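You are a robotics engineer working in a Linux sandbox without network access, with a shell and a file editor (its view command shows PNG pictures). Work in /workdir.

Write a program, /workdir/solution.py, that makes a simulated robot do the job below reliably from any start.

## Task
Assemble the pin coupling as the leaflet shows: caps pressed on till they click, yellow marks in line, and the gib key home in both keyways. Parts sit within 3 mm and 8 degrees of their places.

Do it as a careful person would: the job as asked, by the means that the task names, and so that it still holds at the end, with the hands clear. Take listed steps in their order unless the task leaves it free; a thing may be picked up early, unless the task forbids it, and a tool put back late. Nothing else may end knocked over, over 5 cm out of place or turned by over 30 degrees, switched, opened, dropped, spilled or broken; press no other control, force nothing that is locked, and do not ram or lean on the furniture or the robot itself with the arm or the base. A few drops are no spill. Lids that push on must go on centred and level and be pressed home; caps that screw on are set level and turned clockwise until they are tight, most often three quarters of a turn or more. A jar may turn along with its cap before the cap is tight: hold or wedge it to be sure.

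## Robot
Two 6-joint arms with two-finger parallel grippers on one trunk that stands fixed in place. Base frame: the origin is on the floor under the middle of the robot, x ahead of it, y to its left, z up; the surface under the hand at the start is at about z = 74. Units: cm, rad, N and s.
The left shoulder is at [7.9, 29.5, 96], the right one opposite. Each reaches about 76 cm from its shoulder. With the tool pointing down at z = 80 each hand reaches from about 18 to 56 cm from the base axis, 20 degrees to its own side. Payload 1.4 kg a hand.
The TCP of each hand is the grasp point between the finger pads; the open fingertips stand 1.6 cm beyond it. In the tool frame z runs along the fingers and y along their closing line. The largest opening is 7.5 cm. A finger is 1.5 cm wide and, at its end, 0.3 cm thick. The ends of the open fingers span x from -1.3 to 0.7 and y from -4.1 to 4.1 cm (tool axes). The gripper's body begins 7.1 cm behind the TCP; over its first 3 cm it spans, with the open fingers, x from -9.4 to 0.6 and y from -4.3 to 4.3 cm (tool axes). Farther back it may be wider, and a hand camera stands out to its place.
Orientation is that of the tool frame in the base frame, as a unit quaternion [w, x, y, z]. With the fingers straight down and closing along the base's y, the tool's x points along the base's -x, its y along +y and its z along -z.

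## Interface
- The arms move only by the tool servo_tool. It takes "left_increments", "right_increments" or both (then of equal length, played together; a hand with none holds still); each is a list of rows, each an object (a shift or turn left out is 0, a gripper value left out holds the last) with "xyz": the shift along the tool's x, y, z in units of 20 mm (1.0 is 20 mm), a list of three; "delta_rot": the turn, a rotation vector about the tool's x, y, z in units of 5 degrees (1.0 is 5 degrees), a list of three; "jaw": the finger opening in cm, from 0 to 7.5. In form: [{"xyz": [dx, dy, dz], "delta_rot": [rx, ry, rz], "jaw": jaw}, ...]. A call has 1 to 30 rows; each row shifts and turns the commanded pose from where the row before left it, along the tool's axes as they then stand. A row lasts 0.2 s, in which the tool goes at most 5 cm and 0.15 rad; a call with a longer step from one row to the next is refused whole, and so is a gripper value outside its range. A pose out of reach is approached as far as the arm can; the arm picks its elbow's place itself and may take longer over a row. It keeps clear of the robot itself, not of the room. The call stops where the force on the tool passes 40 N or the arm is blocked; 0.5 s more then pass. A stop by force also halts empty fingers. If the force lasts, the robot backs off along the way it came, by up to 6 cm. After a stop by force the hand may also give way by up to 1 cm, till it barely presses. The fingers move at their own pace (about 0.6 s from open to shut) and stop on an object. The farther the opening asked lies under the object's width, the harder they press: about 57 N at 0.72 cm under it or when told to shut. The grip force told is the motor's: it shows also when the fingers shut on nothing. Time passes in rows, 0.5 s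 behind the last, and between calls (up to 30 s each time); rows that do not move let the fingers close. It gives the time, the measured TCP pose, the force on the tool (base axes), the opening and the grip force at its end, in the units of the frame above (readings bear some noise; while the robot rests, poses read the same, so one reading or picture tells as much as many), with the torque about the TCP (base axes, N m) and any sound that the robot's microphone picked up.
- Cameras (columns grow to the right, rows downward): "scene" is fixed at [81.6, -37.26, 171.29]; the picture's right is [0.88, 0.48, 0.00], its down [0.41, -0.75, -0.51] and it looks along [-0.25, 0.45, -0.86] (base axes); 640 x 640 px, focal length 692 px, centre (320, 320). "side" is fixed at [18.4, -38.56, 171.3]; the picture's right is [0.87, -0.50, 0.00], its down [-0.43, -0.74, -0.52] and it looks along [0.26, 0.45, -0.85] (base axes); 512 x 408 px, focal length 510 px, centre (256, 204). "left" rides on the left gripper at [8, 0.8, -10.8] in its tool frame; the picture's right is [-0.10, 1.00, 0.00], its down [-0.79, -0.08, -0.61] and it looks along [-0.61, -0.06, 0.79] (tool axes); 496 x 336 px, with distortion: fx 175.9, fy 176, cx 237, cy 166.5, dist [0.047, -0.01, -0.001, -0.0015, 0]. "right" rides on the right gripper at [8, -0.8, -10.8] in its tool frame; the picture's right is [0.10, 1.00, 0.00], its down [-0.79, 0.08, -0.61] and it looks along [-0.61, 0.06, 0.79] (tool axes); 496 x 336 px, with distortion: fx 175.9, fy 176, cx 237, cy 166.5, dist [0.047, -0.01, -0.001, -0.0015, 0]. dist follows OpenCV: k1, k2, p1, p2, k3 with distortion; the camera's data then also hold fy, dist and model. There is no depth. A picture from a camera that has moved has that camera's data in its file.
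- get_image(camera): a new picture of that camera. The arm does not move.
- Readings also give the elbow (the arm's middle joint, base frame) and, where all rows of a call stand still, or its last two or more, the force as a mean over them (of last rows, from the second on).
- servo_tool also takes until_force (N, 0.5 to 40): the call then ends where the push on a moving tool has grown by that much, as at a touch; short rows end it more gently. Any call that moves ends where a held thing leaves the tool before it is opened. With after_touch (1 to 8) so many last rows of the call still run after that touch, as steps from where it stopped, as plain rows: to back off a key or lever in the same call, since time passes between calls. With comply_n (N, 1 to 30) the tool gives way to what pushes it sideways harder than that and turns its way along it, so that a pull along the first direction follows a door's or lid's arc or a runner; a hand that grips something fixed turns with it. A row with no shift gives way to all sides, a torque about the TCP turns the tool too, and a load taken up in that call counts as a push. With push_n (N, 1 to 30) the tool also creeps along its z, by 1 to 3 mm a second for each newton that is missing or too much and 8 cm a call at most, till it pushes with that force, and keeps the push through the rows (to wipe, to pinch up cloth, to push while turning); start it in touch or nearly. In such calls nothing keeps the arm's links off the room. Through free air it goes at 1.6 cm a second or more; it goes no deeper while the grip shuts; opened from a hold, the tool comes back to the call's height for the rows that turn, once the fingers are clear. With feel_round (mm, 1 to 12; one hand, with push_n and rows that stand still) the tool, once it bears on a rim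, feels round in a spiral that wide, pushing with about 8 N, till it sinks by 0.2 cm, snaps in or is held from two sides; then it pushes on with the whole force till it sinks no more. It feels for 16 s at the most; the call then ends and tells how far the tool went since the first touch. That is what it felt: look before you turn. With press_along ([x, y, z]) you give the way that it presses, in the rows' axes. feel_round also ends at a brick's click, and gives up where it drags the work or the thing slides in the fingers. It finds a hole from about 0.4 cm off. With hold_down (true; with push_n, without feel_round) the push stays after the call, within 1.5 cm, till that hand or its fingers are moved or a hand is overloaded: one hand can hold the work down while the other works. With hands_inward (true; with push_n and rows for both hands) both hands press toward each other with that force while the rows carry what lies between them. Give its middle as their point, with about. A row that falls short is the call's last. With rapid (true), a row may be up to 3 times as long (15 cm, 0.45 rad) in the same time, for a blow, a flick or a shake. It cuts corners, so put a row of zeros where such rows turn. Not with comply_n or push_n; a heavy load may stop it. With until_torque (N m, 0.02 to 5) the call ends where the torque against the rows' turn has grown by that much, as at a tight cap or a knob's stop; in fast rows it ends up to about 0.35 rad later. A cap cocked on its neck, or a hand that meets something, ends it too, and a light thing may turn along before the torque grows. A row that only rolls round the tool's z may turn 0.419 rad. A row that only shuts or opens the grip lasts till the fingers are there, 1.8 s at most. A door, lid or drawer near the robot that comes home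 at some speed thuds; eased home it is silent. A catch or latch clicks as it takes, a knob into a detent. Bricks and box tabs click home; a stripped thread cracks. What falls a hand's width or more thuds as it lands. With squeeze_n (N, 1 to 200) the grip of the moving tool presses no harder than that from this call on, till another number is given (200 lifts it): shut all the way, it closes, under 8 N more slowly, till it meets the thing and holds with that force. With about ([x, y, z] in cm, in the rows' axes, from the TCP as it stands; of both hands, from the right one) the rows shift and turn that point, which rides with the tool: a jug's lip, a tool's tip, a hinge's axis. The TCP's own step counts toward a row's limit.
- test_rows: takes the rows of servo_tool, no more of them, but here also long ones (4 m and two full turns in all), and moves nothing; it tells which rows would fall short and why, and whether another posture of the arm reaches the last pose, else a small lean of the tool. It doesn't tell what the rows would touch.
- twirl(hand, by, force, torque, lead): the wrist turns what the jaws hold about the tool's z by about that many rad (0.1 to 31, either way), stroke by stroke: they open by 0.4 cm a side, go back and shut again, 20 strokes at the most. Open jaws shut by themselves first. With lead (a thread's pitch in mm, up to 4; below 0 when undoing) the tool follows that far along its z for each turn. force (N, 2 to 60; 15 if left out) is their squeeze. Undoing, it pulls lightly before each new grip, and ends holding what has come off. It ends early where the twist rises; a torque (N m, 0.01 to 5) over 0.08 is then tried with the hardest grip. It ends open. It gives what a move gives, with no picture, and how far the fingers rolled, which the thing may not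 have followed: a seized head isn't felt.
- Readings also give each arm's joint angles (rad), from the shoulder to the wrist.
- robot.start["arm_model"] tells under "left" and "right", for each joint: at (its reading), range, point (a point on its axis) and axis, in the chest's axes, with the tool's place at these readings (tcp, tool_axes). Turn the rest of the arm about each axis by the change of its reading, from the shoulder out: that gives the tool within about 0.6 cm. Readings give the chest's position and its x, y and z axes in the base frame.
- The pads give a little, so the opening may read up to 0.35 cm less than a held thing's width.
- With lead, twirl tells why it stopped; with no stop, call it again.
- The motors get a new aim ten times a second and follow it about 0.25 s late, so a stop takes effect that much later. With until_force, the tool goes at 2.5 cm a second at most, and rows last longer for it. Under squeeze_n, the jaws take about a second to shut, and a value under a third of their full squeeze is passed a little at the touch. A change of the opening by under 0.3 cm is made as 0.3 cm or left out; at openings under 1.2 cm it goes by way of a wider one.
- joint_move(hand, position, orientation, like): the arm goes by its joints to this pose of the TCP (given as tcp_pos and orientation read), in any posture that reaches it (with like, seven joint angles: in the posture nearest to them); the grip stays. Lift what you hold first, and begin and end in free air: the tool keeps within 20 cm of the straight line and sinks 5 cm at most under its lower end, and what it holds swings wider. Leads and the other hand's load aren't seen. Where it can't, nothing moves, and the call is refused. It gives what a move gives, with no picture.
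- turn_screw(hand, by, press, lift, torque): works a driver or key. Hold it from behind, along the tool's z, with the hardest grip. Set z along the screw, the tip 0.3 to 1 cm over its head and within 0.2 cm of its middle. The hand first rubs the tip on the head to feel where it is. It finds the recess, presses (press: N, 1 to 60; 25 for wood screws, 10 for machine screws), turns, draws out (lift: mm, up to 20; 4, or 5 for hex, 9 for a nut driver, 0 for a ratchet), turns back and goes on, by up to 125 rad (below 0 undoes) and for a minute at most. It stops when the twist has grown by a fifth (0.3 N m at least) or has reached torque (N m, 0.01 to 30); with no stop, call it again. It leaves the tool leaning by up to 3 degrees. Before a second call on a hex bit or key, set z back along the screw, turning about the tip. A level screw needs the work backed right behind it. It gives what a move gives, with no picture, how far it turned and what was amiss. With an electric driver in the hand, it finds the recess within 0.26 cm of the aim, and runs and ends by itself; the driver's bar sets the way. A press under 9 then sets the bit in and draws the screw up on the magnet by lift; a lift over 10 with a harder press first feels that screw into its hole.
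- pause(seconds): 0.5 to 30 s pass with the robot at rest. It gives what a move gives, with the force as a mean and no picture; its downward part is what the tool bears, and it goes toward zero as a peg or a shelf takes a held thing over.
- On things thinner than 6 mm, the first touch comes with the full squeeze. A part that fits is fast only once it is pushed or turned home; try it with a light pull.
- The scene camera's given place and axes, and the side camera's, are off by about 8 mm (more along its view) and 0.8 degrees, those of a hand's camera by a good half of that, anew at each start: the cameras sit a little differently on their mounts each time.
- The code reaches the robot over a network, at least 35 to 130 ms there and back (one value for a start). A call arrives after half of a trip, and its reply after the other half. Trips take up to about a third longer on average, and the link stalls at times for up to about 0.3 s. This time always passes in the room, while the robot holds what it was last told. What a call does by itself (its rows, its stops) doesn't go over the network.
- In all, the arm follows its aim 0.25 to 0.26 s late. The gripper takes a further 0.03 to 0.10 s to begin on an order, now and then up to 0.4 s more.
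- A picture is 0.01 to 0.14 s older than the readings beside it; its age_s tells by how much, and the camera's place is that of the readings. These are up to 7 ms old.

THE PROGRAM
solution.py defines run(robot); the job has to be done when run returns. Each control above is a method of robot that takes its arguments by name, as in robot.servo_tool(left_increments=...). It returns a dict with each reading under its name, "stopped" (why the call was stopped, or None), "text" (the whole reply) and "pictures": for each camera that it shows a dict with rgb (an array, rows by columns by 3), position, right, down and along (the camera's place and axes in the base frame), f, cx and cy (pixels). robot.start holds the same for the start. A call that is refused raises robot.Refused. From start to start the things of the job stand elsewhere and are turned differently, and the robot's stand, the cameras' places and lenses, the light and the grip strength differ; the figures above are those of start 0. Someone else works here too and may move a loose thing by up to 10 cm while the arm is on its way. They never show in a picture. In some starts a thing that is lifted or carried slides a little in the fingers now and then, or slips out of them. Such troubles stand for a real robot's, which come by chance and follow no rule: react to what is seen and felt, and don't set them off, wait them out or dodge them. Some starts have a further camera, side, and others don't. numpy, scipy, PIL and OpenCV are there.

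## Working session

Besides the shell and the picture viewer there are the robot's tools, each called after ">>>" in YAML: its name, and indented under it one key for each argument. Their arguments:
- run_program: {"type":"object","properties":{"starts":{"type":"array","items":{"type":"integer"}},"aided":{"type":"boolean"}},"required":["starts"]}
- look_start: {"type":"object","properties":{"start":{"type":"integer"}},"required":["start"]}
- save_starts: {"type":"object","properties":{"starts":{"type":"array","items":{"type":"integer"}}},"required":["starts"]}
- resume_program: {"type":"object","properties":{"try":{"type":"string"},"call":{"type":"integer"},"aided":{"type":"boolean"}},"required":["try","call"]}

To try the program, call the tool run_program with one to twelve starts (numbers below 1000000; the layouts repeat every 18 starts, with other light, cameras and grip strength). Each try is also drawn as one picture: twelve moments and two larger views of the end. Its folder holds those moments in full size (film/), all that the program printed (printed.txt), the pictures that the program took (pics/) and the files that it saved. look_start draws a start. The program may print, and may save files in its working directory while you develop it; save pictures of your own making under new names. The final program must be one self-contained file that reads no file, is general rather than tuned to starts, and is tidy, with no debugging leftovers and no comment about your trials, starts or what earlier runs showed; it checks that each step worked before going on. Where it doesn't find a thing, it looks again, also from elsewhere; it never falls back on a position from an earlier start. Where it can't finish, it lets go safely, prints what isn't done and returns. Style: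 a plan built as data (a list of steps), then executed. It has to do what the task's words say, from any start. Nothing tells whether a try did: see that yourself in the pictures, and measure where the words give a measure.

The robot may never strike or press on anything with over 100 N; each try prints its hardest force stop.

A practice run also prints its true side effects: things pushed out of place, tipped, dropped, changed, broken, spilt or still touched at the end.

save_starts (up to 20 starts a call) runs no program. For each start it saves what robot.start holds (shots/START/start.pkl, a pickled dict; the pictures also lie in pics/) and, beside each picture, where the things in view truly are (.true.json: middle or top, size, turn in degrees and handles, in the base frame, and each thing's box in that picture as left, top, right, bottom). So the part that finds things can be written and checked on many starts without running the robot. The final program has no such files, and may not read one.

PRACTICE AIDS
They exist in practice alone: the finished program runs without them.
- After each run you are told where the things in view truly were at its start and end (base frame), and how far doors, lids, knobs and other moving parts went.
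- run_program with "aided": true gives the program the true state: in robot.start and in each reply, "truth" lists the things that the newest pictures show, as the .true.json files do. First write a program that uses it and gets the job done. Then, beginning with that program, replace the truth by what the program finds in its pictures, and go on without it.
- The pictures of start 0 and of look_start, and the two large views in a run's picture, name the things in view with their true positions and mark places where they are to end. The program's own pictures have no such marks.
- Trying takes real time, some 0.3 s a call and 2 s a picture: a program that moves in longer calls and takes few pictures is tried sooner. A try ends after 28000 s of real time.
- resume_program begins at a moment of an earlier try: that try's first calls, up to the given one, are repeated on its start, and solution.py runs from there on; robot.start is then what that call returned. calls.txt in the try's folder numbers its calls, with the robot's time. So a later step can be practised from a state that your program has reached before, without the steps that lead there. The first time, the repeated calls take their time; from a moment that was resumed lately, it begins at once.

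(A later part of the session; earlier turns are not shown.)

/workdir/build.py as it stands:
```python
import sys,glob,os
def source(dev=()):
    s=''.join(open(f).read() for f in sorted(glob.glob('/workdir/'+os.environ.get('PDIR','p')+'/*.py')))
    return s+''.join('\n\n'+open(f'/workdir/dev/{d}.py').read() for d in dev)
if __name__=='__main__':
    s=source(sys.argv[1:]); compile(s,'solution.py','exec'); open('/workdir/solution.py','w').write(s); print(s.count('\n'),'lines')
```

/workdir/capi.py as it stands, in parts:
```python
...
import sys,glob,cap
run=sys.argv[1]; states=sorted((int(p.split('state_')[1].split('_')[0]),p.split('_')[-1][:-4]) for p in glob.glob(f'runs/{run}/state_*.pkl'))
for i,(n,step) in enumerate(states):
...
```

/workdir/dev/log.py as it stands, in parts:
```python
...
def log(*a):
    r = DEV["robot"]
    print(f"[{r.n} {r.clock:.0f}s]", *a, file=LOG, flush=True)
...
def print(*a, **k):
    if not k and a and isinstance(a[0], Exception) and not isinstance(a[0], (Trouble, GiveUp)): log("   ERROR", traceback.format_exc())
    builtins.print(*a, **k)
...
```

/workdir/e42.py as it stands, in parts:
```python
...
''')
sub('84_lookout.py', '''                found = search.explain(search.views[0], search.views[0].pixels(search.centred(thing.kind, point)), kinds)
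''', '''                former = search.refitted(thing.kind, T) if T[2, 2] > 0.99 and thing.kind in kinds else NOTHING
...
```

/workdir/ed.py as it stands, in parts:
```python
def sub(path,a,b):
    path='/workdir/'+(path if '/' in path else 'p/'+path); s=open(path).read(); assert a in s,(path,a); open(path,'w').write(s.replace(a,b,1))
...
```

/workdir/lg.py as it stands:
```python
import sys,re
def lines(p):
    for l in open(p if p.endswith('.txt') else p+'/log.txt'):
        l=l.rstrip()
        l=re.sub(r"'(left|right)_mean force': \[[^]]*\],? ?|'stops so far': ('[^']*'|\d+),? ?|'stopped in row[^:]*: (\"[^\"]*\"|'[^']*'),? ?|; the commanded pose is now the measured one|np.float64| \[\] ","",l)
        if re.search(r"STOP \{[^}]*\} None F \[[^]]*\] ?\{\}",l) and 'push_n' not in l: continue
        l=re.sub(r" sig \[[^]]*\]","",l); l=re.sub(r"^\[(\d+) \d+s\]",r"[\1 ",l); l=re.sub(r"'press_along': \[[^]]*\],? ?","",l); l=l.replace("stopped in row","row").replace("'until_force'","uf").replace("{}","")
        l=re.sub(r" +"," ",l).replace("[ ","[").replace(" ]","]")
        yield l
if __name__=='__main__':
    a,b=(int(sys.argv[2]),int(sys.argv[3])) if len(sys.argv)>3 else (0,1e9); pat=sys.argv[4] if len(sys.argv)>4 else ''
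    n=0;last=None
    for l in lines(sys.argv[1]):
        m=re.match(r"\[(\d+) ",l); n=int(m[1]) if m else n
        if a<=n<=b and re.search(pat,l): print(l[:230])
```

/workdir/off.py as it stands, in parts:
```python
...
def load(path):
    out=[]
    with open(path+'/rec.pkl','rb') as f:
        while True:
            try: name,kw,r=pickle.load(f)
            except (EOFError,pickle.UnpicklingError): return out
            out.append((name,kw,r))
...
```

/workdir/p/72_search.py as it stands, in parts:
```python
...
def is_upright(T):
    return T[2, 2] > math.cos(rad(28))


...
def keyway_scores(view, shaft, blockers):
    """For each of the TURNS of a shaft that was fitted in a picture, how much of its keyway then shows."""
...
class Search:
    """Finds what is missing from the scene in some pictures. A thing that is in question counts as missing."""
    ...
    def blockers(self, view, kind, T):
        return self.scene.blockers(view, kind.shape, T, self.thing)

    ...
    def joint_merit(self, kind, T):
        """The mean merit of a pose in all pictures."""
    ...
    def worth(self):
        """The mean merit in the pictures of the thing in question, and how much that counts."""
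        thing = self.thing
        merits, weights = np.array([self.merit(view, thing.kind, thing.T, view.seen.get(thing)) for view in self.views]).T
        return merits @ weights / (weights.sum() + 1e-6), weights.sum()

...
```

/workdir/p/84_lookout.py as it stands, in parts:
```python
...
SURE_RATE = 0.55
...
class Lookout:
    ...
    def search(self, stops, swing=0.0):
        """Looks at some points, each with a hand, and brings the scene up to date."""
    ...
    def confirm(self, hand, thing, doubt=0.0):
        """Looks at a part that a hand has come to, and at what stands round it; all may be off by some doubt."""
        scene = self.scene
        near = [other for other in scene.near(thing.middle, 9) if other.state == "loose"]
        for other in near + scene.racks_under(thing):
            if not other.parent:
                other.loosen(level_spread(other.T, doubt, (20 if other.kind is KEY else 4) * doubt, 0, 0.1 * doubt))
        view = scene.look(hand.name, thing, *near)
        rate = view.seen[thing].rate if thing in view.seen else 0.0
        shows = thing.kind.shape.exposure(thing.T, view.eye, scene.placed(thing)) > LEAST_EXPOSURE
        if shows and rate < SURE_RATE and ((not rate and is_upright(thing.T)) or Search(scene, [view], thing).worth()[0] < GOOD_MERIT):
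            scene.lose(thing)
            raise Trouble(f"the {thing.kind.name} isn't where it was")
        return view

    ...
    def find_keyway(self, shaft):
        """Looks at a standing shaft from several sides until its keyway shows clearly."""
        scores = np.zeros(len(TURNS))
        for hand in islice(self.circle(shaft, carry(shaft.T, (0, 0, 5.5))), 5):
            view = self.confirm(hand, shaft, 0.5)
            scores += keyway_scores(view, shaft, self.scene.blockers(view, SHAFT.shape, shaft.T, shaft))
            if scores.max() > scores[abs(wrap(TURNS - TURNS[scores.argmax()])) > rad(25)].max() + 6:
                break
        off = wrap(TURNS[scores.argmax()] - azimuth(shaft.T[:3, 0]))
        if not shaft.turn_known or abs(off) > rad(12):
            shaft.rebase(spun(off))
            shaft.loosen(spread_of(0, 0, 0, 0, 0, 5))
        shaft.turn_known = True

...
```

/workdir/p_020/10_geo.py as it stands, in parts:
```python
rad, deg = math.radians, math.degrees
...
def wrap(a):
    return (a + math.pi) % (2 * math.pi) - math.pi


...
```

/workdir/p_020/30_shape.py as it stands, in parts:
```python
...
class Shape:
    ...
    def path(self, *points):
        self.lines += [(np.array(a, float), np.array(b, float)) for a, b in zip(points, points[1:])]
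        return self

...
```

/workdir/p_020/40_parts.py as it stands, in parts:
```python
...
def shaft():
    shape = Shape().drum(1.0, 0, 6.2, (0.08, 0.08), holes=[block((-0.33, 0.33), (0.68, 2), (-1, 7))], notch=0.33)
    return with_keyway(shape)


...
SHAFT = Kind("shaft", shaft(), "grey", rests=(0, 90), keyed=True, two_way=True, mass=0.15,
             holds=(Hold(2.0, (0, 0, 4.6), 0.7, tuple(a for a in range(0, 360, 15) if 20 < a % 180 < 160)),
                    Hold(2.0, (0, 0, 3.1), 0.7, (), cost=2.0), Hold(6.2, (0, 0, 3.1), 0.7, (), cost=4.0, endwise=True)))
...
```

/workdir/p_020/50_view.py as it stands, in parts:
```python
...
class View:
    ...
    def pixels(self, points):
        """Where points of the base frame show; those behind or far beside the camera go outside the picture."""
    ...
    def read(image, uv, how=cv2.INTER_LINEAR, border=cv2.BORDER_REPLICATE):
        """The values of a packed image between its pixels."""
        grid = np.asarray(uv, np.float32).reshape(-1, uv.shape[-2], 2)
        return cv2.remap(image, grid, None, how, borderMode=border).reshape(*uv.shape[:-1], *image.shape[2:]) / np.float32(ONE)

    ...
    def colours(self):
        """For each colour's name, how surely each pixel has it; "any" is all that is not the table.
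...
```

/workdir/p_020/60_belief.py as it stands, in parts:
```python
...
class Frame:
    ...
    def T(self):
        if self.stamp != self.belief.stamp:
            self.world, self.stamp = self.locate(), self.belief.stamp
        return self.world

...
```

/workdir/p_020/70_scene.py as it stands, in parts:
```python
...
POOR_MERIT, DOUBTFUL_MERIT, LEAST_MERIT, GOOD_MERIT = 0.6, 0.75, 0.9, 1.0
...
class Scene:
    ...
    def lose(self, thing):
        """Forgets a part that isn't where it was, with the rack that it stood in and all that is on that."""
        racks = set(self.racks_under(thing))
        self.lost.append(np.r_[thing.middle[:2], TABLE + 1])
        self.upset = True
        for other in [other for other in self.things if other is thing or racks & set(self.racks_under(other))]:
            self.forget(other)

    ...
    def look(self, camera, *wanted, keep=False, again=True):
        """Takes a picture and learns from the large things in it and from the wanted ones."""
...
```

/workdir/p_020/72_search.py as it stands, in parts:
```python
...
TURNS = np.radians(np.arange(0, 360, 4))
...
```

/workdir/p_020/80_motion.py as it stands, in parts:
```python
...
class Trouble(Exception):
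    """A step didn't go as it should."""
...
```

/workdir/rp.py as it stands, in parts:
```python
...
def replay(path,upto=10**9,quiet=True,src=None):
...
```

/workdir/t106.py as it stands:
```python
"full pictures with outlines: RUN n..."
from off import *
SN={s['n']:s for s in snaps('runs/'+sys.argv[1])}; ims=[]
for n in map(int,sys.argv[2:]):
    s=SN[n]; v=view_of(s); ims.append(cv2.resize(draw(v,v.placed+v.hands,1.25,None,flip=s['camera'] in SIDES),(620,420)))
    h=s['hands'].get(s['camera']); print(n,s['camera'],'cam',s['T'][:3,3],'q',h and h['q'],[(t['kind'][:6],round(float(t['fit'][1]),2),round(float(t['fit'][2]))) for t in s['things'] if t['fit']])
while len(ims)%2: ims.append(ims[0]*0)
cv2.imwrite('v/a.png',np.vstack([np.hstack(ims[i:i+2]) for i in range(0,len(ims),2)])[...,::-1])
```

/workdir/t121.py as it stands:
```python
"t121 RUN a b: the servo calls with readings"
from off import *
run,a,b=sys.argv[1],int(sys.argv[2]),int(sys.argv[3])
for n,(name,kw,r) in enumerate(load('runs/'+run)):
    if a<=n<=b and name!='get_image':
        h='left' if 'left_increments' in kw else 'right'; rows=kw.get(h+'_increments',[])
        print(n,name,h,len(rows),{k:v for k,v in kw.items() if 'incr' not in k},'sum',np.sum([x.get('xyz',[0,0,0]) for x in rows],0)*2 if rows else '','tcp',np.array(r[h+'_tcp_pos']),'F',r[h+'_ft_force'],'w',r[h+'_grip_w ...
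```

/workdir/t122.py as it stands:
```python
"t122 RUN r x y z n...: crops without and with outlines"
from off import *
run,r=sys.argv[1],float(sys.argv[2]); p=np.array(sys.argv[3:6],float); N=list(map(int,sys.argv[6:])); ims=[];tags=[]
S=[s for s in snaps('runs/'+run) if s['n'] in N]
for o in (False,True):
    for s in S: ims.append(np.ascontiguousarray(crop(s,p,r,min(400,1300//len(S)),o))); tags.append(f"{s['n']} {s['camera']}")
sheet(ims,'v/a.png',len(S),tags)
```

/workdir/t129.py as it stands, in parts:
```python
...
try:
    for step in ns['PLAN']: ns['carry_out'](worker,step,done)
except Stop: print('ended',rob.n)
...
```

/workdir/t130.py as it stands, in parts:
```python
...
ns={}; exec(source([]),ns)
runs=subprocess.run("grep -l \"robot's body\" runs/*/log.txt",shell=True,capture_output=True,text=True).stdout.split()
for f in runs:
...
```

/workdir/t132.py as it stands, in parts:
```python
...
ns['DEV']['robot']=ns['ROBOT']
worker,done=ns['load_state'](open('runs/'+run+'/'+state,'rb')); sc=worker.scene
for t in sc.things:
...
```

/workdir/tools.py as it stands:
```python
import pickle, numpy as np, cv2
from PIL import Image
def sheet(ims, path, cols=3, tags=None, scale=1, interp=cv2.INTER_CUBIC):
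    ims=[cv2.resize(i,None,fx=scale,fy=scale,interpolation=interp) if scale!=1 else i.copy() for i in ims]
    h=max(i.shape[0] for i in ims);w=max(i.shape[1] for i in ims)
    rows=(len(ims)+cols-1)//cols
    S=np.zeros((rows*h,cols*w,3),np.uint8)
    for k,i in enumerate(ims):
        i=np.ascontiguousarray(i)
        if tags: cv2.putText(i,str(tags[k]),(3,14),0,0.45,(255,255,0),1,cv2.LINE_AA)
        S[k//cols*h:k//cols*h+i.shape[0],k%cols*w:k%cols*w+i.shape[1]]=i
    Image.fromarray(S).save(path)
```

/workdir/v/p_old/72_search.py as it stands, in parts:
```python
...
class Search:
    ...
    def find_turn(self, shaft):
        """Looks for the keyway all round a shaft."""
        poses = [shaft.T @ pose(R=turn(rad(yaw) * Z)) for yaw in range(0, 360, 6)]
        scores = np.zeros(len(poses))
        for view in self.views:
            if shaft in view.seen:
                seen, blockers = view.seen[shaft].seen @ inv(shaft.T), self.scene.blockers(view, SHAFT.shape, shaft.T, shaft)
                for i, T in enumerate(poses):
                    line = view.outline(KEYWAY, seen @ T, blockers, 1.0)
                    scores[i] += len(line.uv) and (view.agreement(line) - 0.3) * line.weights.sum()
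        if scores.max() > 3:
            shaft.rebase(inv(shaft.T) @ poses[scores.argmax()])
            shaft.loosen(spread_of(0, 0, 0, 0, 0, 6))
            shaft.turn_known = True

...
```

```bash
cd /workdir && cat > t133.py <<'EOF'
"t133 RUN...: the verdicts of confirm that lost a part"
import sys,rp,io,pickle,traceback,time,re,glob,os
from off import np,source
class Stop(BaseException): pass
for run in sys.argv[1:]:
    ev=[int(m) for m in re.findall(r"\[(\d+) \d+s\] +TROUBLE the .* isn't where",open('runs/'+run+'/log.txt').read())]
    states={int(os.path.basename(f).split('_')[1]):f for f in glob.glob('runs/'+run+'/state_*.pkl')}
    groups={}
    for n in ev: groups[max(k for k in states if k<n)]=n
    for n0,upto in groups.items():
        ns=rp.replay('runs/'+run,upto+1,quiet=True); rob=ns['ROBOT']; ns['DEV']['robot']=rob
        while rob.n<n0: pickle.load(rob.f); rob.n+=1
        worker,done=ns['load_state'](open(states[n0],'rb'))
        Sc=ns['Scene']; look=Sc.look; lose=Sc.lose; last={}
        def look_(s,*a,**k): last['v']=look(s,*a,**k); return last['v']
        def lose_(s,t):
            if sys._getframe(1).f_code.co_name=='confirm':
                v=last['v']; S=ns['Search'](s,[v],t); sh=t.kind.shape
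                core=v.pixels(ns['carry'](t.T,sh.core))
                print(run,rob.n,t.kind.name,t.T[:3,3].round(1),'rate %.2f'%(v.seen[t].rate if t in v.seen else 0),'worth',np.round(S.worth(),2),'any %.2f own %.2f'%(v.read(v.colours['any'],core).mean(),v.read(v.colours[t.kind.colour],core).mean()),'joint %.2f'%S.joint_merit(t.kind,t.T),flush=True)
            lose(s,t)
        Sc.look,Sc.lose=look_,lose_
        nx=rob.next
        def next_(w,k):
            try: return nx(w,k)
            except rp.End: raise Stop()
        rob.next=next_
        try:
            for step in ns['PLAN']: ns['carry_out'](worker,step,done)
        except Stop: pass
        except ns['GiveUp'] as e: print('gave up',e)
EOF
(timeout 570 python3 -W ignore t133.py 017_start127 017_start129 017_start133 017_start135 019_start136 019_start143 019_start145 > o1.txt 2>&1 &  timeout 570 python3 -W ignore t133.py 019_start137 020_start149 020_start150 020_start152 020_start157 > o2.txt 2>&1; wait); cat o1.txt o2.txt | cut -c1-200
```

```text
017_start127 494 buffer [ 34.  -19.7  74. ] rate 0.00 worth [0.2  2.99] any 0.04 own 0.04 joint 0.21
017_start129 31 centring piece [66.6  2.1 74. ] rate 0.00 worth [-0.62  3.33] any 1.00 own 0.00 joint -0.54
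017_start129 285 washer [48.5 19.9 75.9] rate 0.45 worth [0.47 2.86] any 1.00 own 0.00 joint 0.54
017_start129 304 washer [51.1 19.3 76.1] rate 0.40 worth [0.44 3.18] any 1.00 own 0.00 joint 0.44
017_start129 742 shaft [69.3 15.5 74. ] rate 0.00 worth [0.15 3.13] any 0.86 own 0.68 joint 0.18
017_start129 792 shaft [68.9 15.6 74. ] rate 0.00 worth [0.13 2.93] any 0.23 own 0.23 joint 0.24
017_start129 863 shaft [69.3 15.5 74. ] rate 0.00 worth [0.18 3.04] any 0.51 own 0.49 joint 0.61
017_start129 913 shaft [69.6 15.3 73.9] rate 0.00 worth [-0.43  4.  ] any 1.00 own 0.00 joint -0.18
017_start133 238 washer [47.3 17.2 76. ] rate 0.00 worth [0.58 4.  ] any 1.00 own 0.20 joint 0.23
017_start133 484 buffer [ 31.7 -36.5  74. ] rate 0.00 worth [0.14 3.55] any 0.00 own 0.00 joint 0.16
017_start135 30 centring piece [65.7 40.  74. ] rate 0.00 worth [-0.06  3.45] any 0.01 own 0.00 joint -0.06
019_start136 529 buffer [ 45.3 -43.2  74. ] rate 0.00 worth [-0.02  3.29] any 0.00 own 0.00 joint 0.04
019_start136 874 shaft [53.6 32.  73.9] rate 0.00 worth [1.04 1.98] any 0.76 own 0.75 joint 1.09
019_start143 432 buffer [ 37.3 -23.8  74. ] rate 0.00 worth [0.2  3.16] any 0.09 own 0.09 joint 0.23
019_start145 31 centring piece [55.3 19.6 74. ] rate 0.00 worth [-0.2  3.6] any 0.22 own 0.03 joint -0.09
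019_start137 275 pin [28.7 -4.  74.1] rate 0.00 worth [-0.07  2.63] any 0.00 own 0.00 joint -0.02
019_start137 923 shaft [ 36.  -18.   74.1] rate 0.39 worth [0.63 2.67] any 0.21 own 0.21 joint 0.62
019_start137 944 shaft [ 36.  -17.9  74. ] rate 0.00 worth [1.13 2.63] any 0.15 own 0.15 joint 1.11
020_start149 591 cap [56. -9. 74.] rate 0.00 worth [-0.03  4.  ] any 0.00 own 0.00 joint -0.03
020_start150 726 shaft [55.9 -0.6 80.8] rate 0.31 worth [0.97 0.67] any 1.00 own 0.93 joint 0.92
020_start150 745 shaft [55.9 -0.6 80.8] rate 0.00 worth [0.94 0.66] any 1.00 own 0.93 joint 1.09
020_start152 58 pin [ 44.3 -21.2  74.8] rate 0.28 worth [0.96 0.43] any 1.00 own 0.92 joint 0.82
020_start152 108 pin [ 44.4 -21.3  74.8] rate 0.00 worth [0.86 0.6 ] any 1.00 own 0.87 joint 0.82
020_start157 301 buffer [33.3 -7.9 74. ] rate 0.00 worth [-0.01  3.83] any 0.03 own 0.03 joint 0.04
```

```bash
cd /workdir && cat > e44.py <<'EOF'
from ed import sub, between
sub('84_lookout.py', '''        if shows and rate < SURE_RATE and ((not rate and is_upright(thing.T)) or Search(scene, [view], thing).worth()[0] < GOOD_MERIT):
''', '''        if shows and rate < SURE_RATE and Search(scene, [view], thing).worth()[0] < (DOUBTFUL_MERIT if is_upright(thing.T) else GOOD_MERIT):
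''')
sub('84_lookout.py', '''            scores += keyway_scores(view, shaft, self.scene.blockers(view, SHAFT.shape, shaft.T, shaft))
            if scores.max() > scores[abs(wrap(TURNS - TURNS[scores.argmax()])) > rad(25)].max() + 6:
                break
''', '''            if shaft in view.seen:
                scores += keyway_scores(view, shaft, self.scene.blockers(view, SHAFT.shape, shaft.T, shaft))
            if scores.max() > scores[abs(wrap(TURNS - TURNS[scores.argmax()])) > rad(25)].max() + 6:
                break
        if not scores.any():
            raise Trouble("the shaft's keyway can't be seen")
''')
EOF
python3 e44.py; grep -n -E 'STOP' runs/020_start151/log.txt | grep -v -E 'uf:|None F' | cut -c1-300 | head; python3 -W ignore lg.py runs/020_start151 745 880 | cut -c1-220 | head -70
```

```text
12:[51 77s]    STOP {'until_force': 8.0} stopped in row 7 (left hand): force F [-2.7  2.1  5.3] [] {'stopped in row 7 (left hand)': "the force on the tool changed by as much as was asked; the commanded pose now lies on the row's line, as far along as the tool got"}
26:[77 106s]    STOP {'until_force': 8.0} stopped in row 10 (right hand): force F [2.7 0.7 0.8] [] {'stopped in row 10 (right hand)': "the force on the tool changed by as much as was asked; the commanded pose now lies on the row's line, as far along as the tool got"}
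42:[108 143s]    STOP {'until_force': 8.0} stopped in row 9 (left hand): force F [-5.7  4.6  0.2] [] {'stopped in row 9 (left hand)': "the force on the tool changed by as much as was asked; the commanded pose now lies on the row's line, as far along as the tool got"}
57:[137 182s]    STOP {'until_force': 8.0} stopped in row 10 (left hand): force F [ 3.1 -1.9  3.2] [] {'stopped in row 10 (left hand)': "the force on the tool changed by as much as was asked; the commanded pose now lies on the row's line, as far along as the tool got"}
75:[169 218s]    STOP {'until_force': 8.0} stopped in row 6 (left hand): force F [-2.1  1.6  2.5] [] {'stopped in row 6 (left hand)': "the force on the tool changed by as much as was asked; the commanded pose now lies on the row's line, as far along as the tool got"}
81:[179 225s]    STOP {'until_force': 8.0} stopped in row 2 (left hand): force F [-7.2  6.7 -1.2] [] {'stopped in row 2 (left hand)': "the force on the tool changed by as much as was asked; the commanded pose now lies on the row's line, as far along as the tool got"}
83:[182 229s]    STOP {'until_force': 13.0} stopped in row 12 (left hand): force F [-4.8  3.3  0.6] [] {'stopped in row 12 (left hand)': "the force on the tool changed by as much as was asked; the commanded pose now lies on the row's line, as far along as the tool got"}
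98:[210 262s]    STOP {'until_force': 8.0} stopped in row 15 (right hand): force F [-1.8 -0.8  0.1] [] {'stopped in row 15 (right hand)': "the force on the tool changed by as much as was asked; the commanded pose now lies on the row's line, as far along as the tool got"}
114:[244 295s]    STOP {'until_force': 8.0} stopped in row 15 (right hand): force F [-2.7 -0.2  2.5] [] {'stopped in row 15 (right hand)': "the force on the tool changed by as much as was asked; the commanded pose now lies on the row's line, as far along as the tool got"}
130:[276 326s]    STOP {'until_force': 8.0} stopped in row 16 (left hand): force F [-4.6  4.5  2.4] [] {'stopped in row 16 (left hand)': "the force on the tool changed by as much as was asked; the commanded pose now lies on the row's line, as far along as the tool got"}
[745 STOP {uf: 14.0} row 3 (right hand): force F [3.2 -1.7 0.5]
[747 obs off [0.14 17.45 84.4] lean 11.4 yaw 1.0 upp:0.51/2 gib:0.69/0 | low:0.68/1 upp:0.63/0 gib:0.32/2
[748 STOP {uf: 14.0} row 4 (right hand): force F [1.9 -1.6 -0.2]
[750 obs off [0.19 21.55 84.53] lean 12.0 yaw 1.5 upp:0.57/0 gib:0.67/0 | low:0.70/1 upp:0.63/0
[751 STOP {uf: 14.0} row 5 (right hand): force F [1.8 -1.3 0.8]
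[753 obs off [0.81 23.82 84.85] lean 12.7 yaw 1.7 upp:0.58/0 gib:0.67/0 | low:0.70/1 upp:0.65/1
[754 STOP {uf: 8.0} row 10 (right hand): force F [-0.7 -0.3 -1.]
[756 obs off [0.21 10.23 84.16] lean 2.6 yaw 0.8 upp:0.70/1 gib:0.69/2 | low:0.69/0 upp:0.60/1 gib:0.40/0
[757 STOP {uf: 13.0} row 11 (right hand): force F [-2. -0.9 0.4]
[759 obs off [1.14 4.19 83.92] lean 3.7 yaw 0.0 upp:0.64/2 gib:0.70/0 | low:0.69/0 upp:0.59/1
[760 STOP {'push_n': 12.0, 'feel_round': 3} None F [-1.3 -0.4 6.6]{'the right tool went since the first touch': [0.02, 0.03, -0.18]}
[763 obs off [1.51 7.24 82.55] lean 7.8 yaw 0.6 upp:0.64/2 gib:0.69/0 | low:0.71/0 upp:0.61/1 gib:0.31/0
[763 insert -> False {'feel': True}
[767 watch from [-26.78 8.37 9.4] right tilt 61 head 90
[769 obs off [1.32 4.93 79.92] lean 2.5 yaw 0.2 upp:0.69/2 gib:0.85/1 | low:0.70/0 upp:0.57/2 gib:0.40/1
[772 obs off [1.47 5.54 80.14] lean 3.4 yaw 0.1 upp:0.66/8 gib:0.80/3 | low:0.69/0 upp:0.54/2 gib:0.41/1
[775 obs off [2.21 6.26 80.12] lean 3.9 yaw 0.2 upp:0.63/11 gib:0.78/2 | low:0.68/0 upp:0.49/2 gib:0.40/1
[778 obs off [3.13 9.25 79.21] lean 4.3 yaw 0.4 upp:0.48/12 gib:0.58/0 | low:0.69/0 upp:0.39/1 gib:0.34/3
[781 obs off [2.23 9.32 74.21] lean 3.4 yaw 0.7 gib:0.58/0 | low:0.69/0 upp:0.40/1
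[782 STOP {uf: 14.0} row 3 (right hand): the force on the tool passed its limit at 42 N (the readings are from after the stop) F [-1. 0. 4.1]
[784 obs off [0.89 14.7 83.28] lean 8.7 yaw 0.7 upp:0.59/8 gib:0.68/0 | low:0.68/0 upp:0.61/1 gib:0.36/2
[785 STOP {uf: 14.0} row 3 (right hand): force F [-1. -0.2 -0.9]
[787 obs off [0.57 19.23 83.41] lean 10.3 yaw 1.3 upp:0.53/1 gib:0.68/1 | low:0.69/1 upp:0.62/2
[788 STOP {uf: 14.0} row 4 (right hand): force F [-1.9 -0.3 -0.9]
[790 obs off [0.15 20.98 84.] lean 11.1 yaw 1.7 upp:0.55/1 gib:0.67/1 | low:0.69/1 upp:0.61/1
[791 STOP {uf: 14.0} row 4 (right hand): force F [-0.5 0. -0.6]
[793 obs off [0.57 23.32 84.4] lean 12.0 yaw 2.0 upp:0.57/0 gib:0.67/1 | low:0.68/1 upp:0.62/2
[794 STOP {uf: 8.0} row 11 (right hand): force F [0.1 0.3 0.]
[796 obs off [-0.36 11.31 84.17] lean 3.1 yaw 0.9 upp:0.69/1 gib:0.68/2 | low:0.69/1 upp:0.59/1 gib:0.40/1
[797 STOP {uf: 13.0} row 11 (right hand): force F [2.2 -0.1 -0.6]
[799 obs off [1.49 6.21 83.15] lean 5.4 yaw 0.1 upp:0.62/2 gib:0.68/1 | low:0.70/0 upp:0.60/2 gib:0.33/1
[800 STOP {'push_n': 12.0, 'feel_round': 3} None F [0. -1. 5.9]{'the right tool went since the first touch': [0.04, 0.04, -0.19]}
[803 obs off [2.17 8.63 82.92] lean 9.6 yaw 0.7 upp:0.62/2 gib:0.69/1 | low:0.71/1 upp:0.62/1 gib:0.28/0
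[803 insert -> False {'feel': True}
[806 TROUBLE the gib key doesn't go in
[806 PUT gib key [30.05 -0. 74.3] () None
[810 obs off [-9.92 -0.85 23.58] lean 0.2 yaw -0.2 low:0.82/4 gib:0.44/1
[811 STOP {uf: 8.0} row 15 (right hand): force F [0.6 0.4 0.7]
[812 obs off [-0.57 1.6 3.17] lean 0.5 yaw -0.1 low:0.85/2 gib:0.44/1
[813 STOP {uf: 13.0} row 6 (right hand): force F [-0.1 0.2 0.3]
[814 obs off [-0.75 0.99 3.17] lean 0.5 yaw -0.0 low:0.85/3 gib:0.39/0
[814 insert -> True {'feel': False}
[822 forget gib key [29.98 0.1 74.3]
[822 INSPECTED ('gib key', array([30.21, -0.01, 74.72]), 'axis', array([1. , -0.01, 0.]), 1.66, [0.82, 0.94, 0.89])
[822 PICK gib key [28.26 0. 74.32] lying right tilt 25 head 158 open 2.68 cost 4.9
[824 confirm [28.21 0.04 74.32] rate/sur (0.71, 0.6)
[826 confirm [28.22 0.03 74.32] rate/sur (0.7, 1.1)
[831 picked w 0.46 grip err mm/deg [0. 0.93 0.31 -0.05 -0. 0.02]
[833 PUT gib key [51.06 -11.94 81.14] (5.9, 2.5) upper half
[836 watch from [-15.77 17.75 6.28] right tilt -65 head -89
[838 obs off [1.25 1.74 78.8] lean 1.9 yaw 0.6 low:0.41/5 upp:0.61/11 gib:0.78/0 | low:0.72/1 upp:0.71/11 gib:0.84/6
[841 obs off [1.02 -0.96 65.85] lean 0.6 yaw -0.3 low:0.47/2 upp:0.72/3 gib:0.74/0 | low:0.72/1 upp:0.72/4 gib:0.85/2
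[844 obs off [1.33 -0.97 63.79] lean 0.7 yaw -0.6 low:0.33/1 upp:0.76/3 gib:0.73/0 | low:0.72/2 upp:0.72/2 gib:0.86/2
[847 obs off [0.11 -0.71 63.62] lean 1.1 yaw -0.7 low:0.29/1 upp:0.73/4 gib:0.74/0 | low:0.72/1 upp:0.72/2 gib:0.84/3
[850 obs off [0.91 -0.56 31.02] lean 0.3 yaw 0.1 low:0.68/1 upp:0.72/3 gib:0.69/0 | low:0.73/2 upp:0.72/2 gib:0.73/2
[851 STOP {uf: 8.0} row 15 (right hand): force F [2.4 -1.8 -0.2]
[853 obs off [0.29 0.89 3.98] lean 3.0 yaw -0.3 low:0.65/1 upp:0.71/6 gib:0.75/0 | low:0.73/2 upp:0.71/3 gib:0.35/2
[853 insert -> True {'feel': False}
[857 obs off [0.24 0.28 -0.06] lean 0.2 yaw 1.7 low:0.49/2 upp:0.70/8 gib:0.73/0 | low:0.71/2 upp:0.71/4 gib:0.62/6
[857 judge 1.67 [1.65, 1.75] at [-0.24 -0.28 -0.06] lean 0
```

```bash
cd /workdir && python3 -W ignore lg.py runs/020_start151 690 748 | cut -c1-250 | head -40;  python3 -W ignore t122.py 020_start151 9 51.06 -11.94 88 739 740 743 744 746 747 780 781 2>&1 | tail -5
```

```text
[691 obs off [5.5 0.93 89.81] lean 1.0 yaw 0.2 upp:0.71/1 gib:0.82/17 | low:0.68/1 upp:0.61/0 gib:0.26/1
[692 watch from [-26.75 8.32 9.17] right tilt 58 head 90
[694 obs off [4.2 1.28 80.79] lean 3.3 yaw -0.1 upp:0.65/3 gib:0.82/1 | low:0.67/1 upp:0.60/1 gib:0.39/1
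[697 obs off [4.3 6.13 80.19] lean 3.1 yaw 0.6 upp:0.71/15 gib:0.78/0 | low:0.68/0 upp:0.61/1 gib:0.38/1
[700 obs off [4.92 9.9 81.55] lean 4.7 yaw 0.3 upp:0.55/6 gib:0.75/0 | low:0.68/0 upp:0.48/1 gib:0.38/1
[703 obs off [4.87 10. 81.36] lean 4.5 yaw 0.6 upp:0.56/18 gib:0.75/0 | low:0.68/0 upp:0.48/1 gib:0.39/0
[706 obs off [6.2 7.49 74.95] lean 3.7 yaw 0.5 low:0.56/10 gib:0.83/0 | low:0.69/1 upp:0.52/1
[707 STOP {uf: 14.0} row 2 (right hand): the force on the tool passed its limit at 42 N (the readings are from after the stop) F [-7.5 -2.3 6.3]
[709 obs off [3.12 15.01 82.41] lean 7.2 yaw 0.9 upp:0.60/10 gib:0.72/0 | low:0.70/1 upp:0.63/0 gib:0.36/3
[710 STOP {uf: 14.0} row 3 (right hand): force F [-8.4 -1. 2.]
[712 obs off [3.63 19.18 83.11] lean 9.5 yaw 1.4 upp:0.64/2 gib:0.66/1 | low:0.68/1 upp:0.64/1 gib:0.32/1
[713 STOP {uf: 14.0} row 4 (right hand): force F [-8.4 -0.5 2.7]
[715 obs off [4.6 22.64 82.92] lean 10.7 yaw 1.6 upp:0.63/0 gib:0.65/1 | low:0.69/1 upp:0.65/1 gib:0.35/1
[716 STOP {uf: 14.0} row 4 (right hand): force F [-9.3 -0.1 2.5]
[718 obs off [5.47 24.81 83.2] lean 11.8 yaw 2.0 upp:0.64/0 gib:0.63/1 | low:0.71/1 upp:0.66/1 gib:0.36/0
[719 STOP {uf: 8.0} row 12 (right hand): force F [1.8 -2.1 0.3]
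[721 obs off [0.63 10.92 84.17] lean 3.3 yaw 0.9 upp:0.69/1 gib:0.72/0 | low:0.70/1 upp:0.60/0 gib:0.36/0
[722 STOP {uf: 13.0} row 10 (right hand): force F [1. -1.7 -0.6]
[724 obs off [1.29 5.96 83.7] lean 4.1 yaw 0.2 upp:0.65/1 gib:0.72/0 | low:0.69/1 upp:0.60/0 gib:0.30/2
[724 insert -> False {'feel': False}
[727 watch from [-26.78 8.34 9.39] right tilt 59 head 90
[729 obs off [1.51 9.64 82.18] lean 3.2 yaw 0.3 upp:0.70/1 gib:0.75/1 | low:0.69/1 upp:0.60/1 gib:0.37/1
[732 obs off [1.84 8.27 81.58] lean 3.4 yaw 0.8 upp:0.70/8 gib:0.66/0 | low:0.69/1 upp:0.61/1 gib:0.39/1
[735 obs off [2.76 7.72 79.76] lean 3.9 yaw 0.2 upp:0.64/6 gib:0.89/0 | low:0.68/1 upp:0.61/1 gib:0.43/1
[738 obs off [2.69 8.71 79.66] lean 4.0 yaw 0.4 upp:0.60/23 gib:0.84/0 | low:0.69/1 upp:0.61/1 gib:0.43/0
[741 obs off [1.35 8.99 74.28] lean 3.3 yaw 0.6 gib:0.85/0 | low:0.69/1 upp:0.62/1 gib:0.24/1
[742 STOP {uf: 14.0} row 4 (right hand): the force on the tool passed its limit at 41 N (the readings are from after the stop) F [2.5 -1.9 6.2]
[744 obs off [-0.79 14.27 83.67] lean 9.9 yaw 0.6 upp:0.57/7 gib:0.68/1 | low:0.69/1 upp:0.61/0 gib:0.40/2
[745 STOP {uf: 14.0} row 3 (right hand): force F [3.2 -1.7 0.5]
[747 obs off [0.14 17.45 84.4] lean 11.4 yaw 1.0 upp:0.51/2 gib:0.69/0 | low:0.68/1 upp:0.63/0 gib:0.32/2
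[748 STOP {uf: 14.0} row 4 (right hand): force F [1.9 -1.6 -0.2]
```

View /workdir/v/a.png

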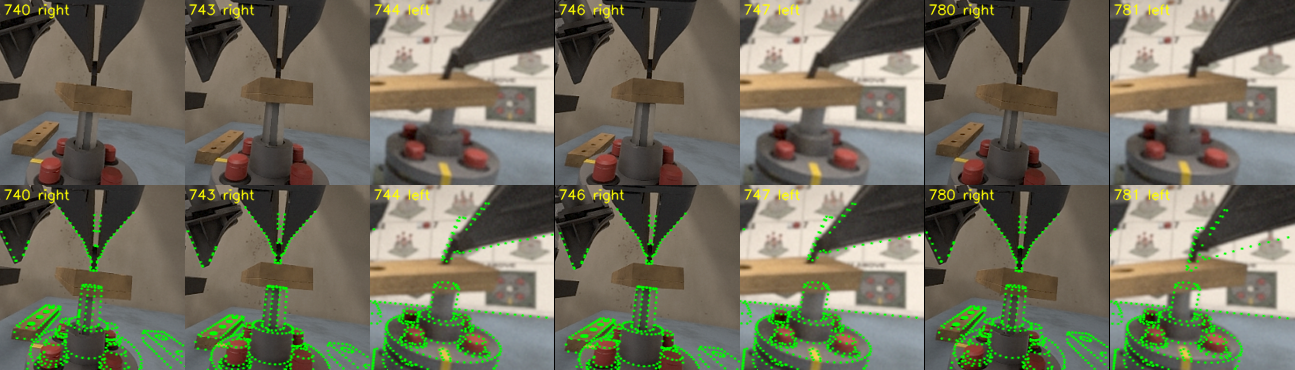

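```bash
cd /workdir && python3 -W ignore lg.py runs/020_start151 640 692 | cut -c1-250 | head -40; ls runs/020_start151 | grep -v state_; cat runs/020_start151/printed.txt | tail; ls runs/020_start151/film | tail -3;  python3 -W ignore t121.py 020_start151 675 692 | cut -c1-220
```

```text
[640 confirm [61.71 -12.42 74.02] rate/sur (0.61, 0.1)
[642 confirm [61.63 -12.27 74.02] rate/sur (0.77, 3.3)
[644 confirm [61.74 -12.4 74.02] rate/sur (0.66, 0.2)
[646 confirm [61.77 -12.38 74.01] rate/sur (0.59, 0.1)
[646 KEYWAY -34.0 base -90.0
[646 PICK shaft [61.77 -12.38 74.01] right tilt 33 head 26 open 3.4 cost 0.8
[648 confirm [61.79 -12.42 74.] rate/sur (0.64, 0.0)
[650 confirm [61.77 -12.43 74.] rate/sur (0.62, 1.3)
[655 picked w 1.92 grip err mm/deg [0.09 -0.05 -0.12 0.02 0.04 -0.93]
[657 PUT shaft [51.05 -10.94 80.84] (2.8,) upper half
[658 watch from [3.01 35.31 6.04] right tilt 33 head -29
[660 obs off [-0.56 2.32 38.81] lean 0.5 yaw -0.3 low:0.72/2 upp:0.77/12 sha:0.68/0 | low:0.73/0 upp:0.45/0 sha:0.61/2
[663 obs off [0.21 0.56 32.8] lean 0.4 yaw -0.4 low:0.74/1 upp:0.78/5 sha:0.68/1 | low:0.73/0 upp:0.45/0 sha:0.53/1
[664 STOP {uf: 8.0} row 15 (right hand): force F [0.7 1.1 3.8]
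[666 obs off [-0.29 -0.04 0.67] lean 0.6 yaw -0.5 low:0.78/1 upp:0.76/4 sha:0.37/0 | low:0.74/0 upp:0.45/0 sha:0.38/1
[666 insert -> True {'feel': False}
[670 obs off [0.35 -0.36 0.08] lean 0.4 yaw -0.3 low:0.74/4 upp:0.75/17 sha:0.67/1 | low:0.71/3 upp:0.46/1 sha:0.43/5
[670 judge 1.58 [1.67, 1.3] at [-0.35 0.35 0.09] lean 1
[672 confirm [51.08 -10.98 80.82] rate/sur (0.56, 3.3)
[672 KEYWAY -89.5 base -90.0
[672 STEP gib key
[672 PICK gib key [68.62 -1.88 74.5] right tilt 60 head 58 open 3.56 cost 4.4
[675 confirm [68.83 -1.44 74.49] rate/sur (0.86, 1.2)
[677 confirm [68.73 -1.53 74.51] rate/sur (0.9, 0.6)
[684 picked w 0.49 grip err mm/deg [-0. 0.85 -0.04 -0.17 -0. -0.]
[686 PUT gib key [51.03 -11.97 81.12] (5.9, 2.5) upper half
[689 watch from [-26.51 8.3 7.58] right tilt 59 head 90
[691 obs off [5.5 0.93 89.81] lean 1.0 yaw 0.2 upp:0.71/1 gib:0.82/17 | low:0.68/1 upp:0.61/0 gib:0.26/1
[692 watch from [-26.75 8.32 9.17] right tilt 58 head 90
calls.txt
film
film.png
log.txt
meta.pkl
pics
printed.txt
rec.pkl
solution.py
no way for the right hand
the gib key doesn't go in
The coupling is assembled.
09_715s.png
10_793s.png
11_912s.png
676 servo_tool right 4 {} sum [0.55 0.11 0.88] tcp [67.35 -1.81 82.52] F [-1.5, -2.4, 0.5] w 3.59 ff 0.1 
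678 servo_tool right 5 {'until_force': 14.0} sum [ 1.32 -0.19  0.7 ] tcp [67.53 -1.95 80.87] F [-4.9, -2.0, 1.1] w 3.59 ff 0.1 
680 servo_tool right 2 {'until_force': 14.0} sum [-0.25  0.01 -0.22] tcp [67.48 -2.   80.83] F [5.7, 1.8, -1.8] w 3.59 ff 0.1 
682 servo_tool right 1 {'until_force': 14.0} sum [ 0.02 -0.19 -0.3 ] tcp [67.46 -2.28 80.89] F [5.1, 1.7, -1.4] w 3.59 ff 0.0 
684 servo_tool right 1 {'squeeze_n': 200} sum [0 0 0] tcp [67.44 -2.29 80.94] F [2.8, 1.1, -0.4] w 0.49 ff 54.1 
685 servo_tool right 6 {} sum [-3.04  0.09 -1.46] tcp [67.18 -2.28 83.94] F [6.9, 2.4, -2.4] w 0.49 ff 53.5 
687 servo_tool left 12 {} sum [ 27.41   5.56 -21.09] tcp [32.66 32.6  98.76] F [3.1, 0.4, -0.3] w 2.67 ff 0.1 
688 servo_tool right 18 {} sum [ -0.65  10.8  -17.17] tcp [ 51.3  -13.2   93.23] F [-0.3, -0.1, 0.7] w 0.46 ff 53.6 
689 servo_tool left 12 {} sum [  6.54 -32.07   2.47] tcp [36.57 -0.32 90.34] F [-2.8, 3.2, -0.1] w 2.67 ff 0.0 
692 servo_tool right 3 {} sum [1.33 0.69 0.7 ] tcp [ 50.93 -12.99  92.25] F [3.9, -3.3, 5.4] w 0.46 ff 53.7 
```

```bash
cd /workdir && python3 -W ignore t106.py 020_start151 683 686 690 2>&1 | tail -3
```

```text
683 right cam [ 59.92 -15.39  77.66] q [0.3  1.33 0.72 0.08 0.56 0.37] [('lower ', 0.78, 0), ('washer', 0.89, 1), ('key ra', 0.82, 2), ('gib ke', 0.92, 0)]
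686 right cam [ 59.7  -15.52  80.85] q [0.3  1.27 0.7  0.17 0.56 0.37] [('washer', 0.87, 2), ('gib ke', 0.32, 1)]
690 right cam [ 52.12 -28.05  91.62] q [0.1  0.72 1.22 0.94 1.01 1.38] [('upper ', 0.71, 1), ('pin ra', 0.83, 2), ('gib ke', 0.82, 17)]
```

View /workdir/v/a.png

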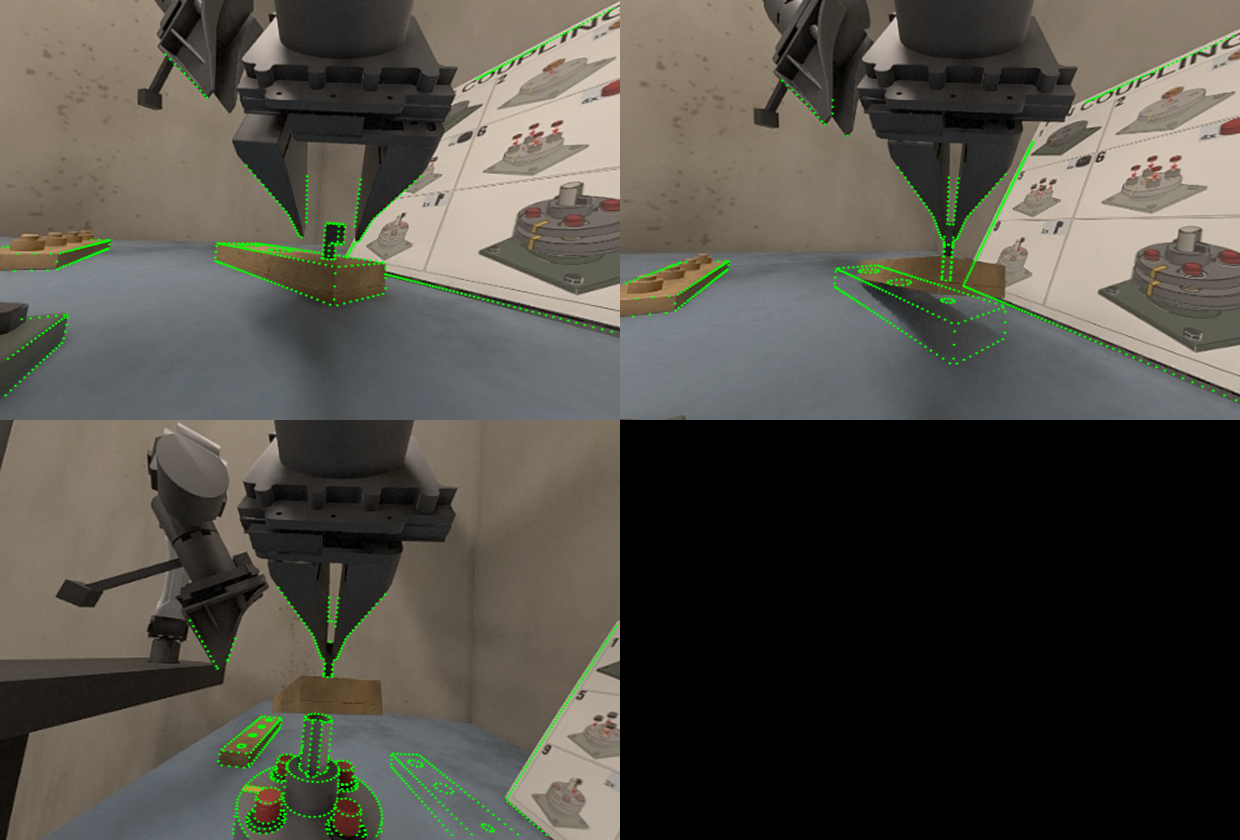

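View /workdir/runs/020_start151/film.png

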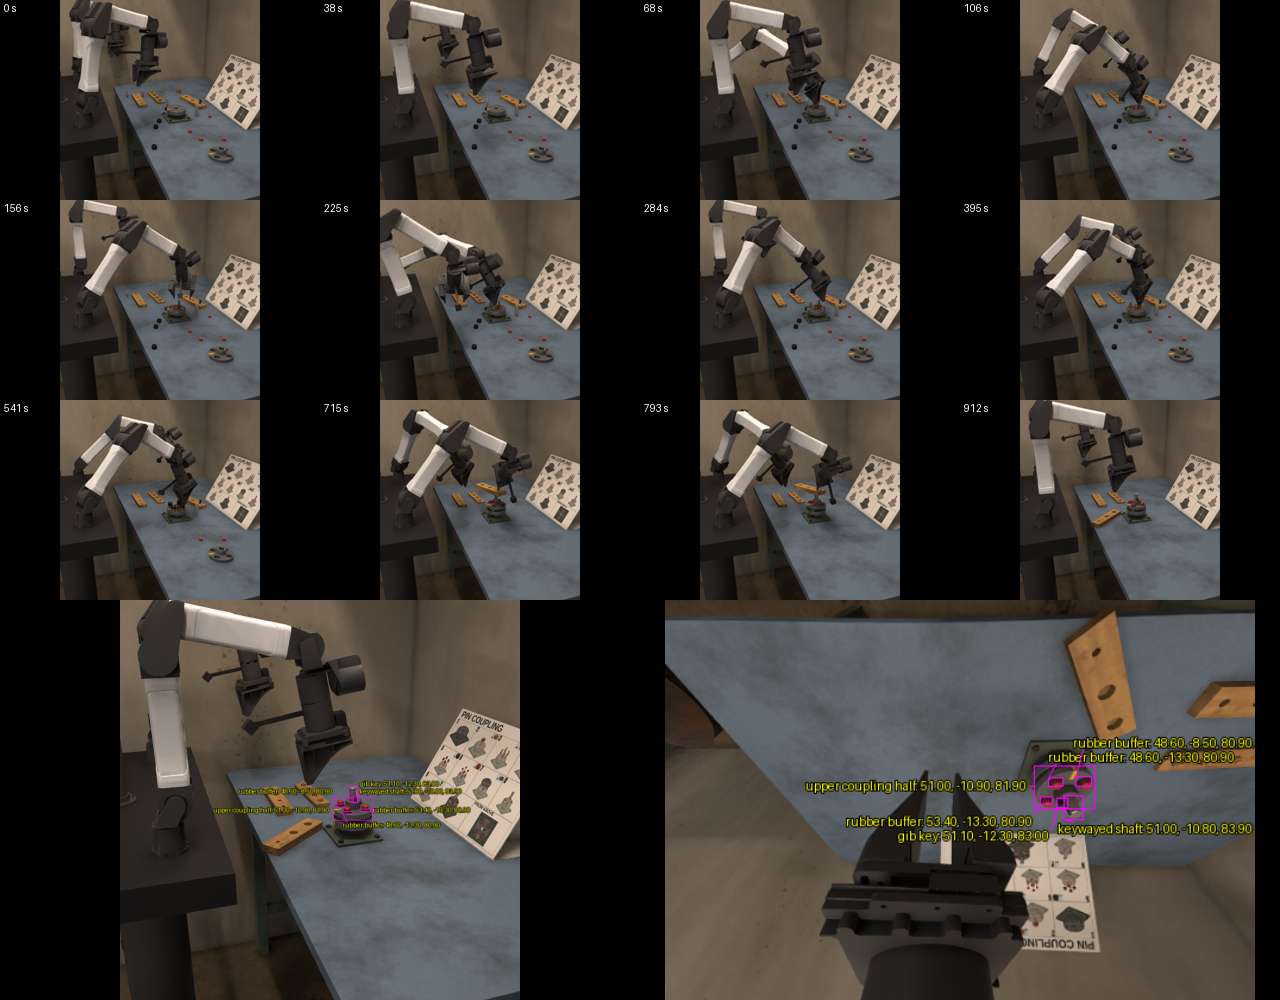

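```bash
cd /workdir && cat dev/snap.py | head -30; cat > t134.py <<'EOF'
"t134 BATCH...: wood in the first and last film frames; rack fits after each pick from a rack"
import sys,glob,cv2,numpy as np,pickle,re
def tan(f):
    im=cv2.imread(f); h=cv2.cvtColor(im,cv2.COLOR_BGR2HSV)
    return (h[...,0]>8)&(h[...,0]<22)&(h[...,1]>110)&(h[...,2]>90)
tiles=[]
for b in sys.argv[1:]:
  for run in sorted(glob.glob(f'runs/{b}_*')):
    fs=sorted(glob.glob(run+'/film/*.png')); fs=[f for f in fs if re.search(r'/\d\d_',f)]
    a,z=cv2.imread(fs[0]),cv2.imread(fs[-1]); A,B=tan(fs[0]),tan(fs[-1])
    k=np.ones((9,9),np.uint8); new=B&~(cv2.dilate(np.uint8(A),k)>0)
    new=cv2.morphologyEx(np.uint8(new),cv2.MORPH_OPEN,np.ones((3,3),np.uint8))
    print(run[5:],A.sum(),B.sum(),'new wood',new.sum())
EOF
python3 -W ignore t134.py 017 019 020
```

```text
if "OFFLINE" not in globals():
    _look, _snaps = Scene.look, open("meta.pkl", "wb")
    def _hook(S, camera, *wanted, **k):
        before = {id(t): t.T.copy() for t in S.things}
        v = _look(S, camera, *wanted, **k)
        pickle.dump(dict(n=DEV["robot"].n, camera=camera, T=v.frame.T.copy(), colour=v.table_colour,
            things=[dict(kind=t.kind.name, T=t.T.copy(), before=before.get(id(t)), state=t.state, wanted=t in wanted, id=id(t), merit=t.merit, doubt=t.doubt(v.frame) if t in wanted or not t.kind.holds else None,
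                         fit=(v.shown(v.seen[t]), v.seen[t].rate, v.seen[t].surprise) if t in v.seen else None) for t in S.things],
            hands={n: dict(T=h.T.copy(), q=h.q.copy(), true_q=h.true_q.copy(), width=h.width, play=h.play.copy(), errors=h.errors.copy(), held=h.held and id(h.held), force=h.force) for n, h in S.hands.items()}), _snaps)
        _snaps.flush()
        return v
    Scene.look = _hook
017_start124 1110 936 new wood 0
017_start125 2034 2081 new wood 0
017_start126 4522 4433 new wood 0
017_start127 1965 1920 new wood 0
017_start128 3594 1951 new wood 0
017_start129 1573 1054 new wood 41
017_start130 2373 2393 new wood 0
017_start131 1446 1640 new wood 0
017_start132 1876 1644 new wood 0
017_start133 1560 1343 new wood 15
017_start134 1522 1497 new wood 0
017_start135 2545 2281 new wood 0
019_start136 4467 4513 new wood 0
019_start137 1561 1364 new wood 0
019_start138 2656 2725 new wood 96
019_start139 2321 2312 new wood 0
019_start140 1906 1859 new wood 0
019_start141 2465 2490 new wood 0
019_start142 1926 1926 new wood 0
019_start143 4430 4383 new wood 0
019_start144 5813 5417 new wood 0
019_start145 3282 3345 new wood 76
019_start146 1692 1944 new wood 71
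019_start147 2739 2663 new wood 0
020_start148 5474 5486 new wood 139
020_start149 3609 4655 new wood 867
020_start150 2166 2585 new wood 94
020_start151 1324 1442 new wood 612
020_start152 1283 1279 new wood 0
020_start153 2628 2338 new wood 12
020_start154 4122 3939 new wood 0
020_start155 1664 671 new wood 0
020_start156 2665 2818 new wood 0
020_start157 1490 1361 new wood 0
020_start158 2063 2111 new wood 54
020_start159 2923 2988 new wood 0
```

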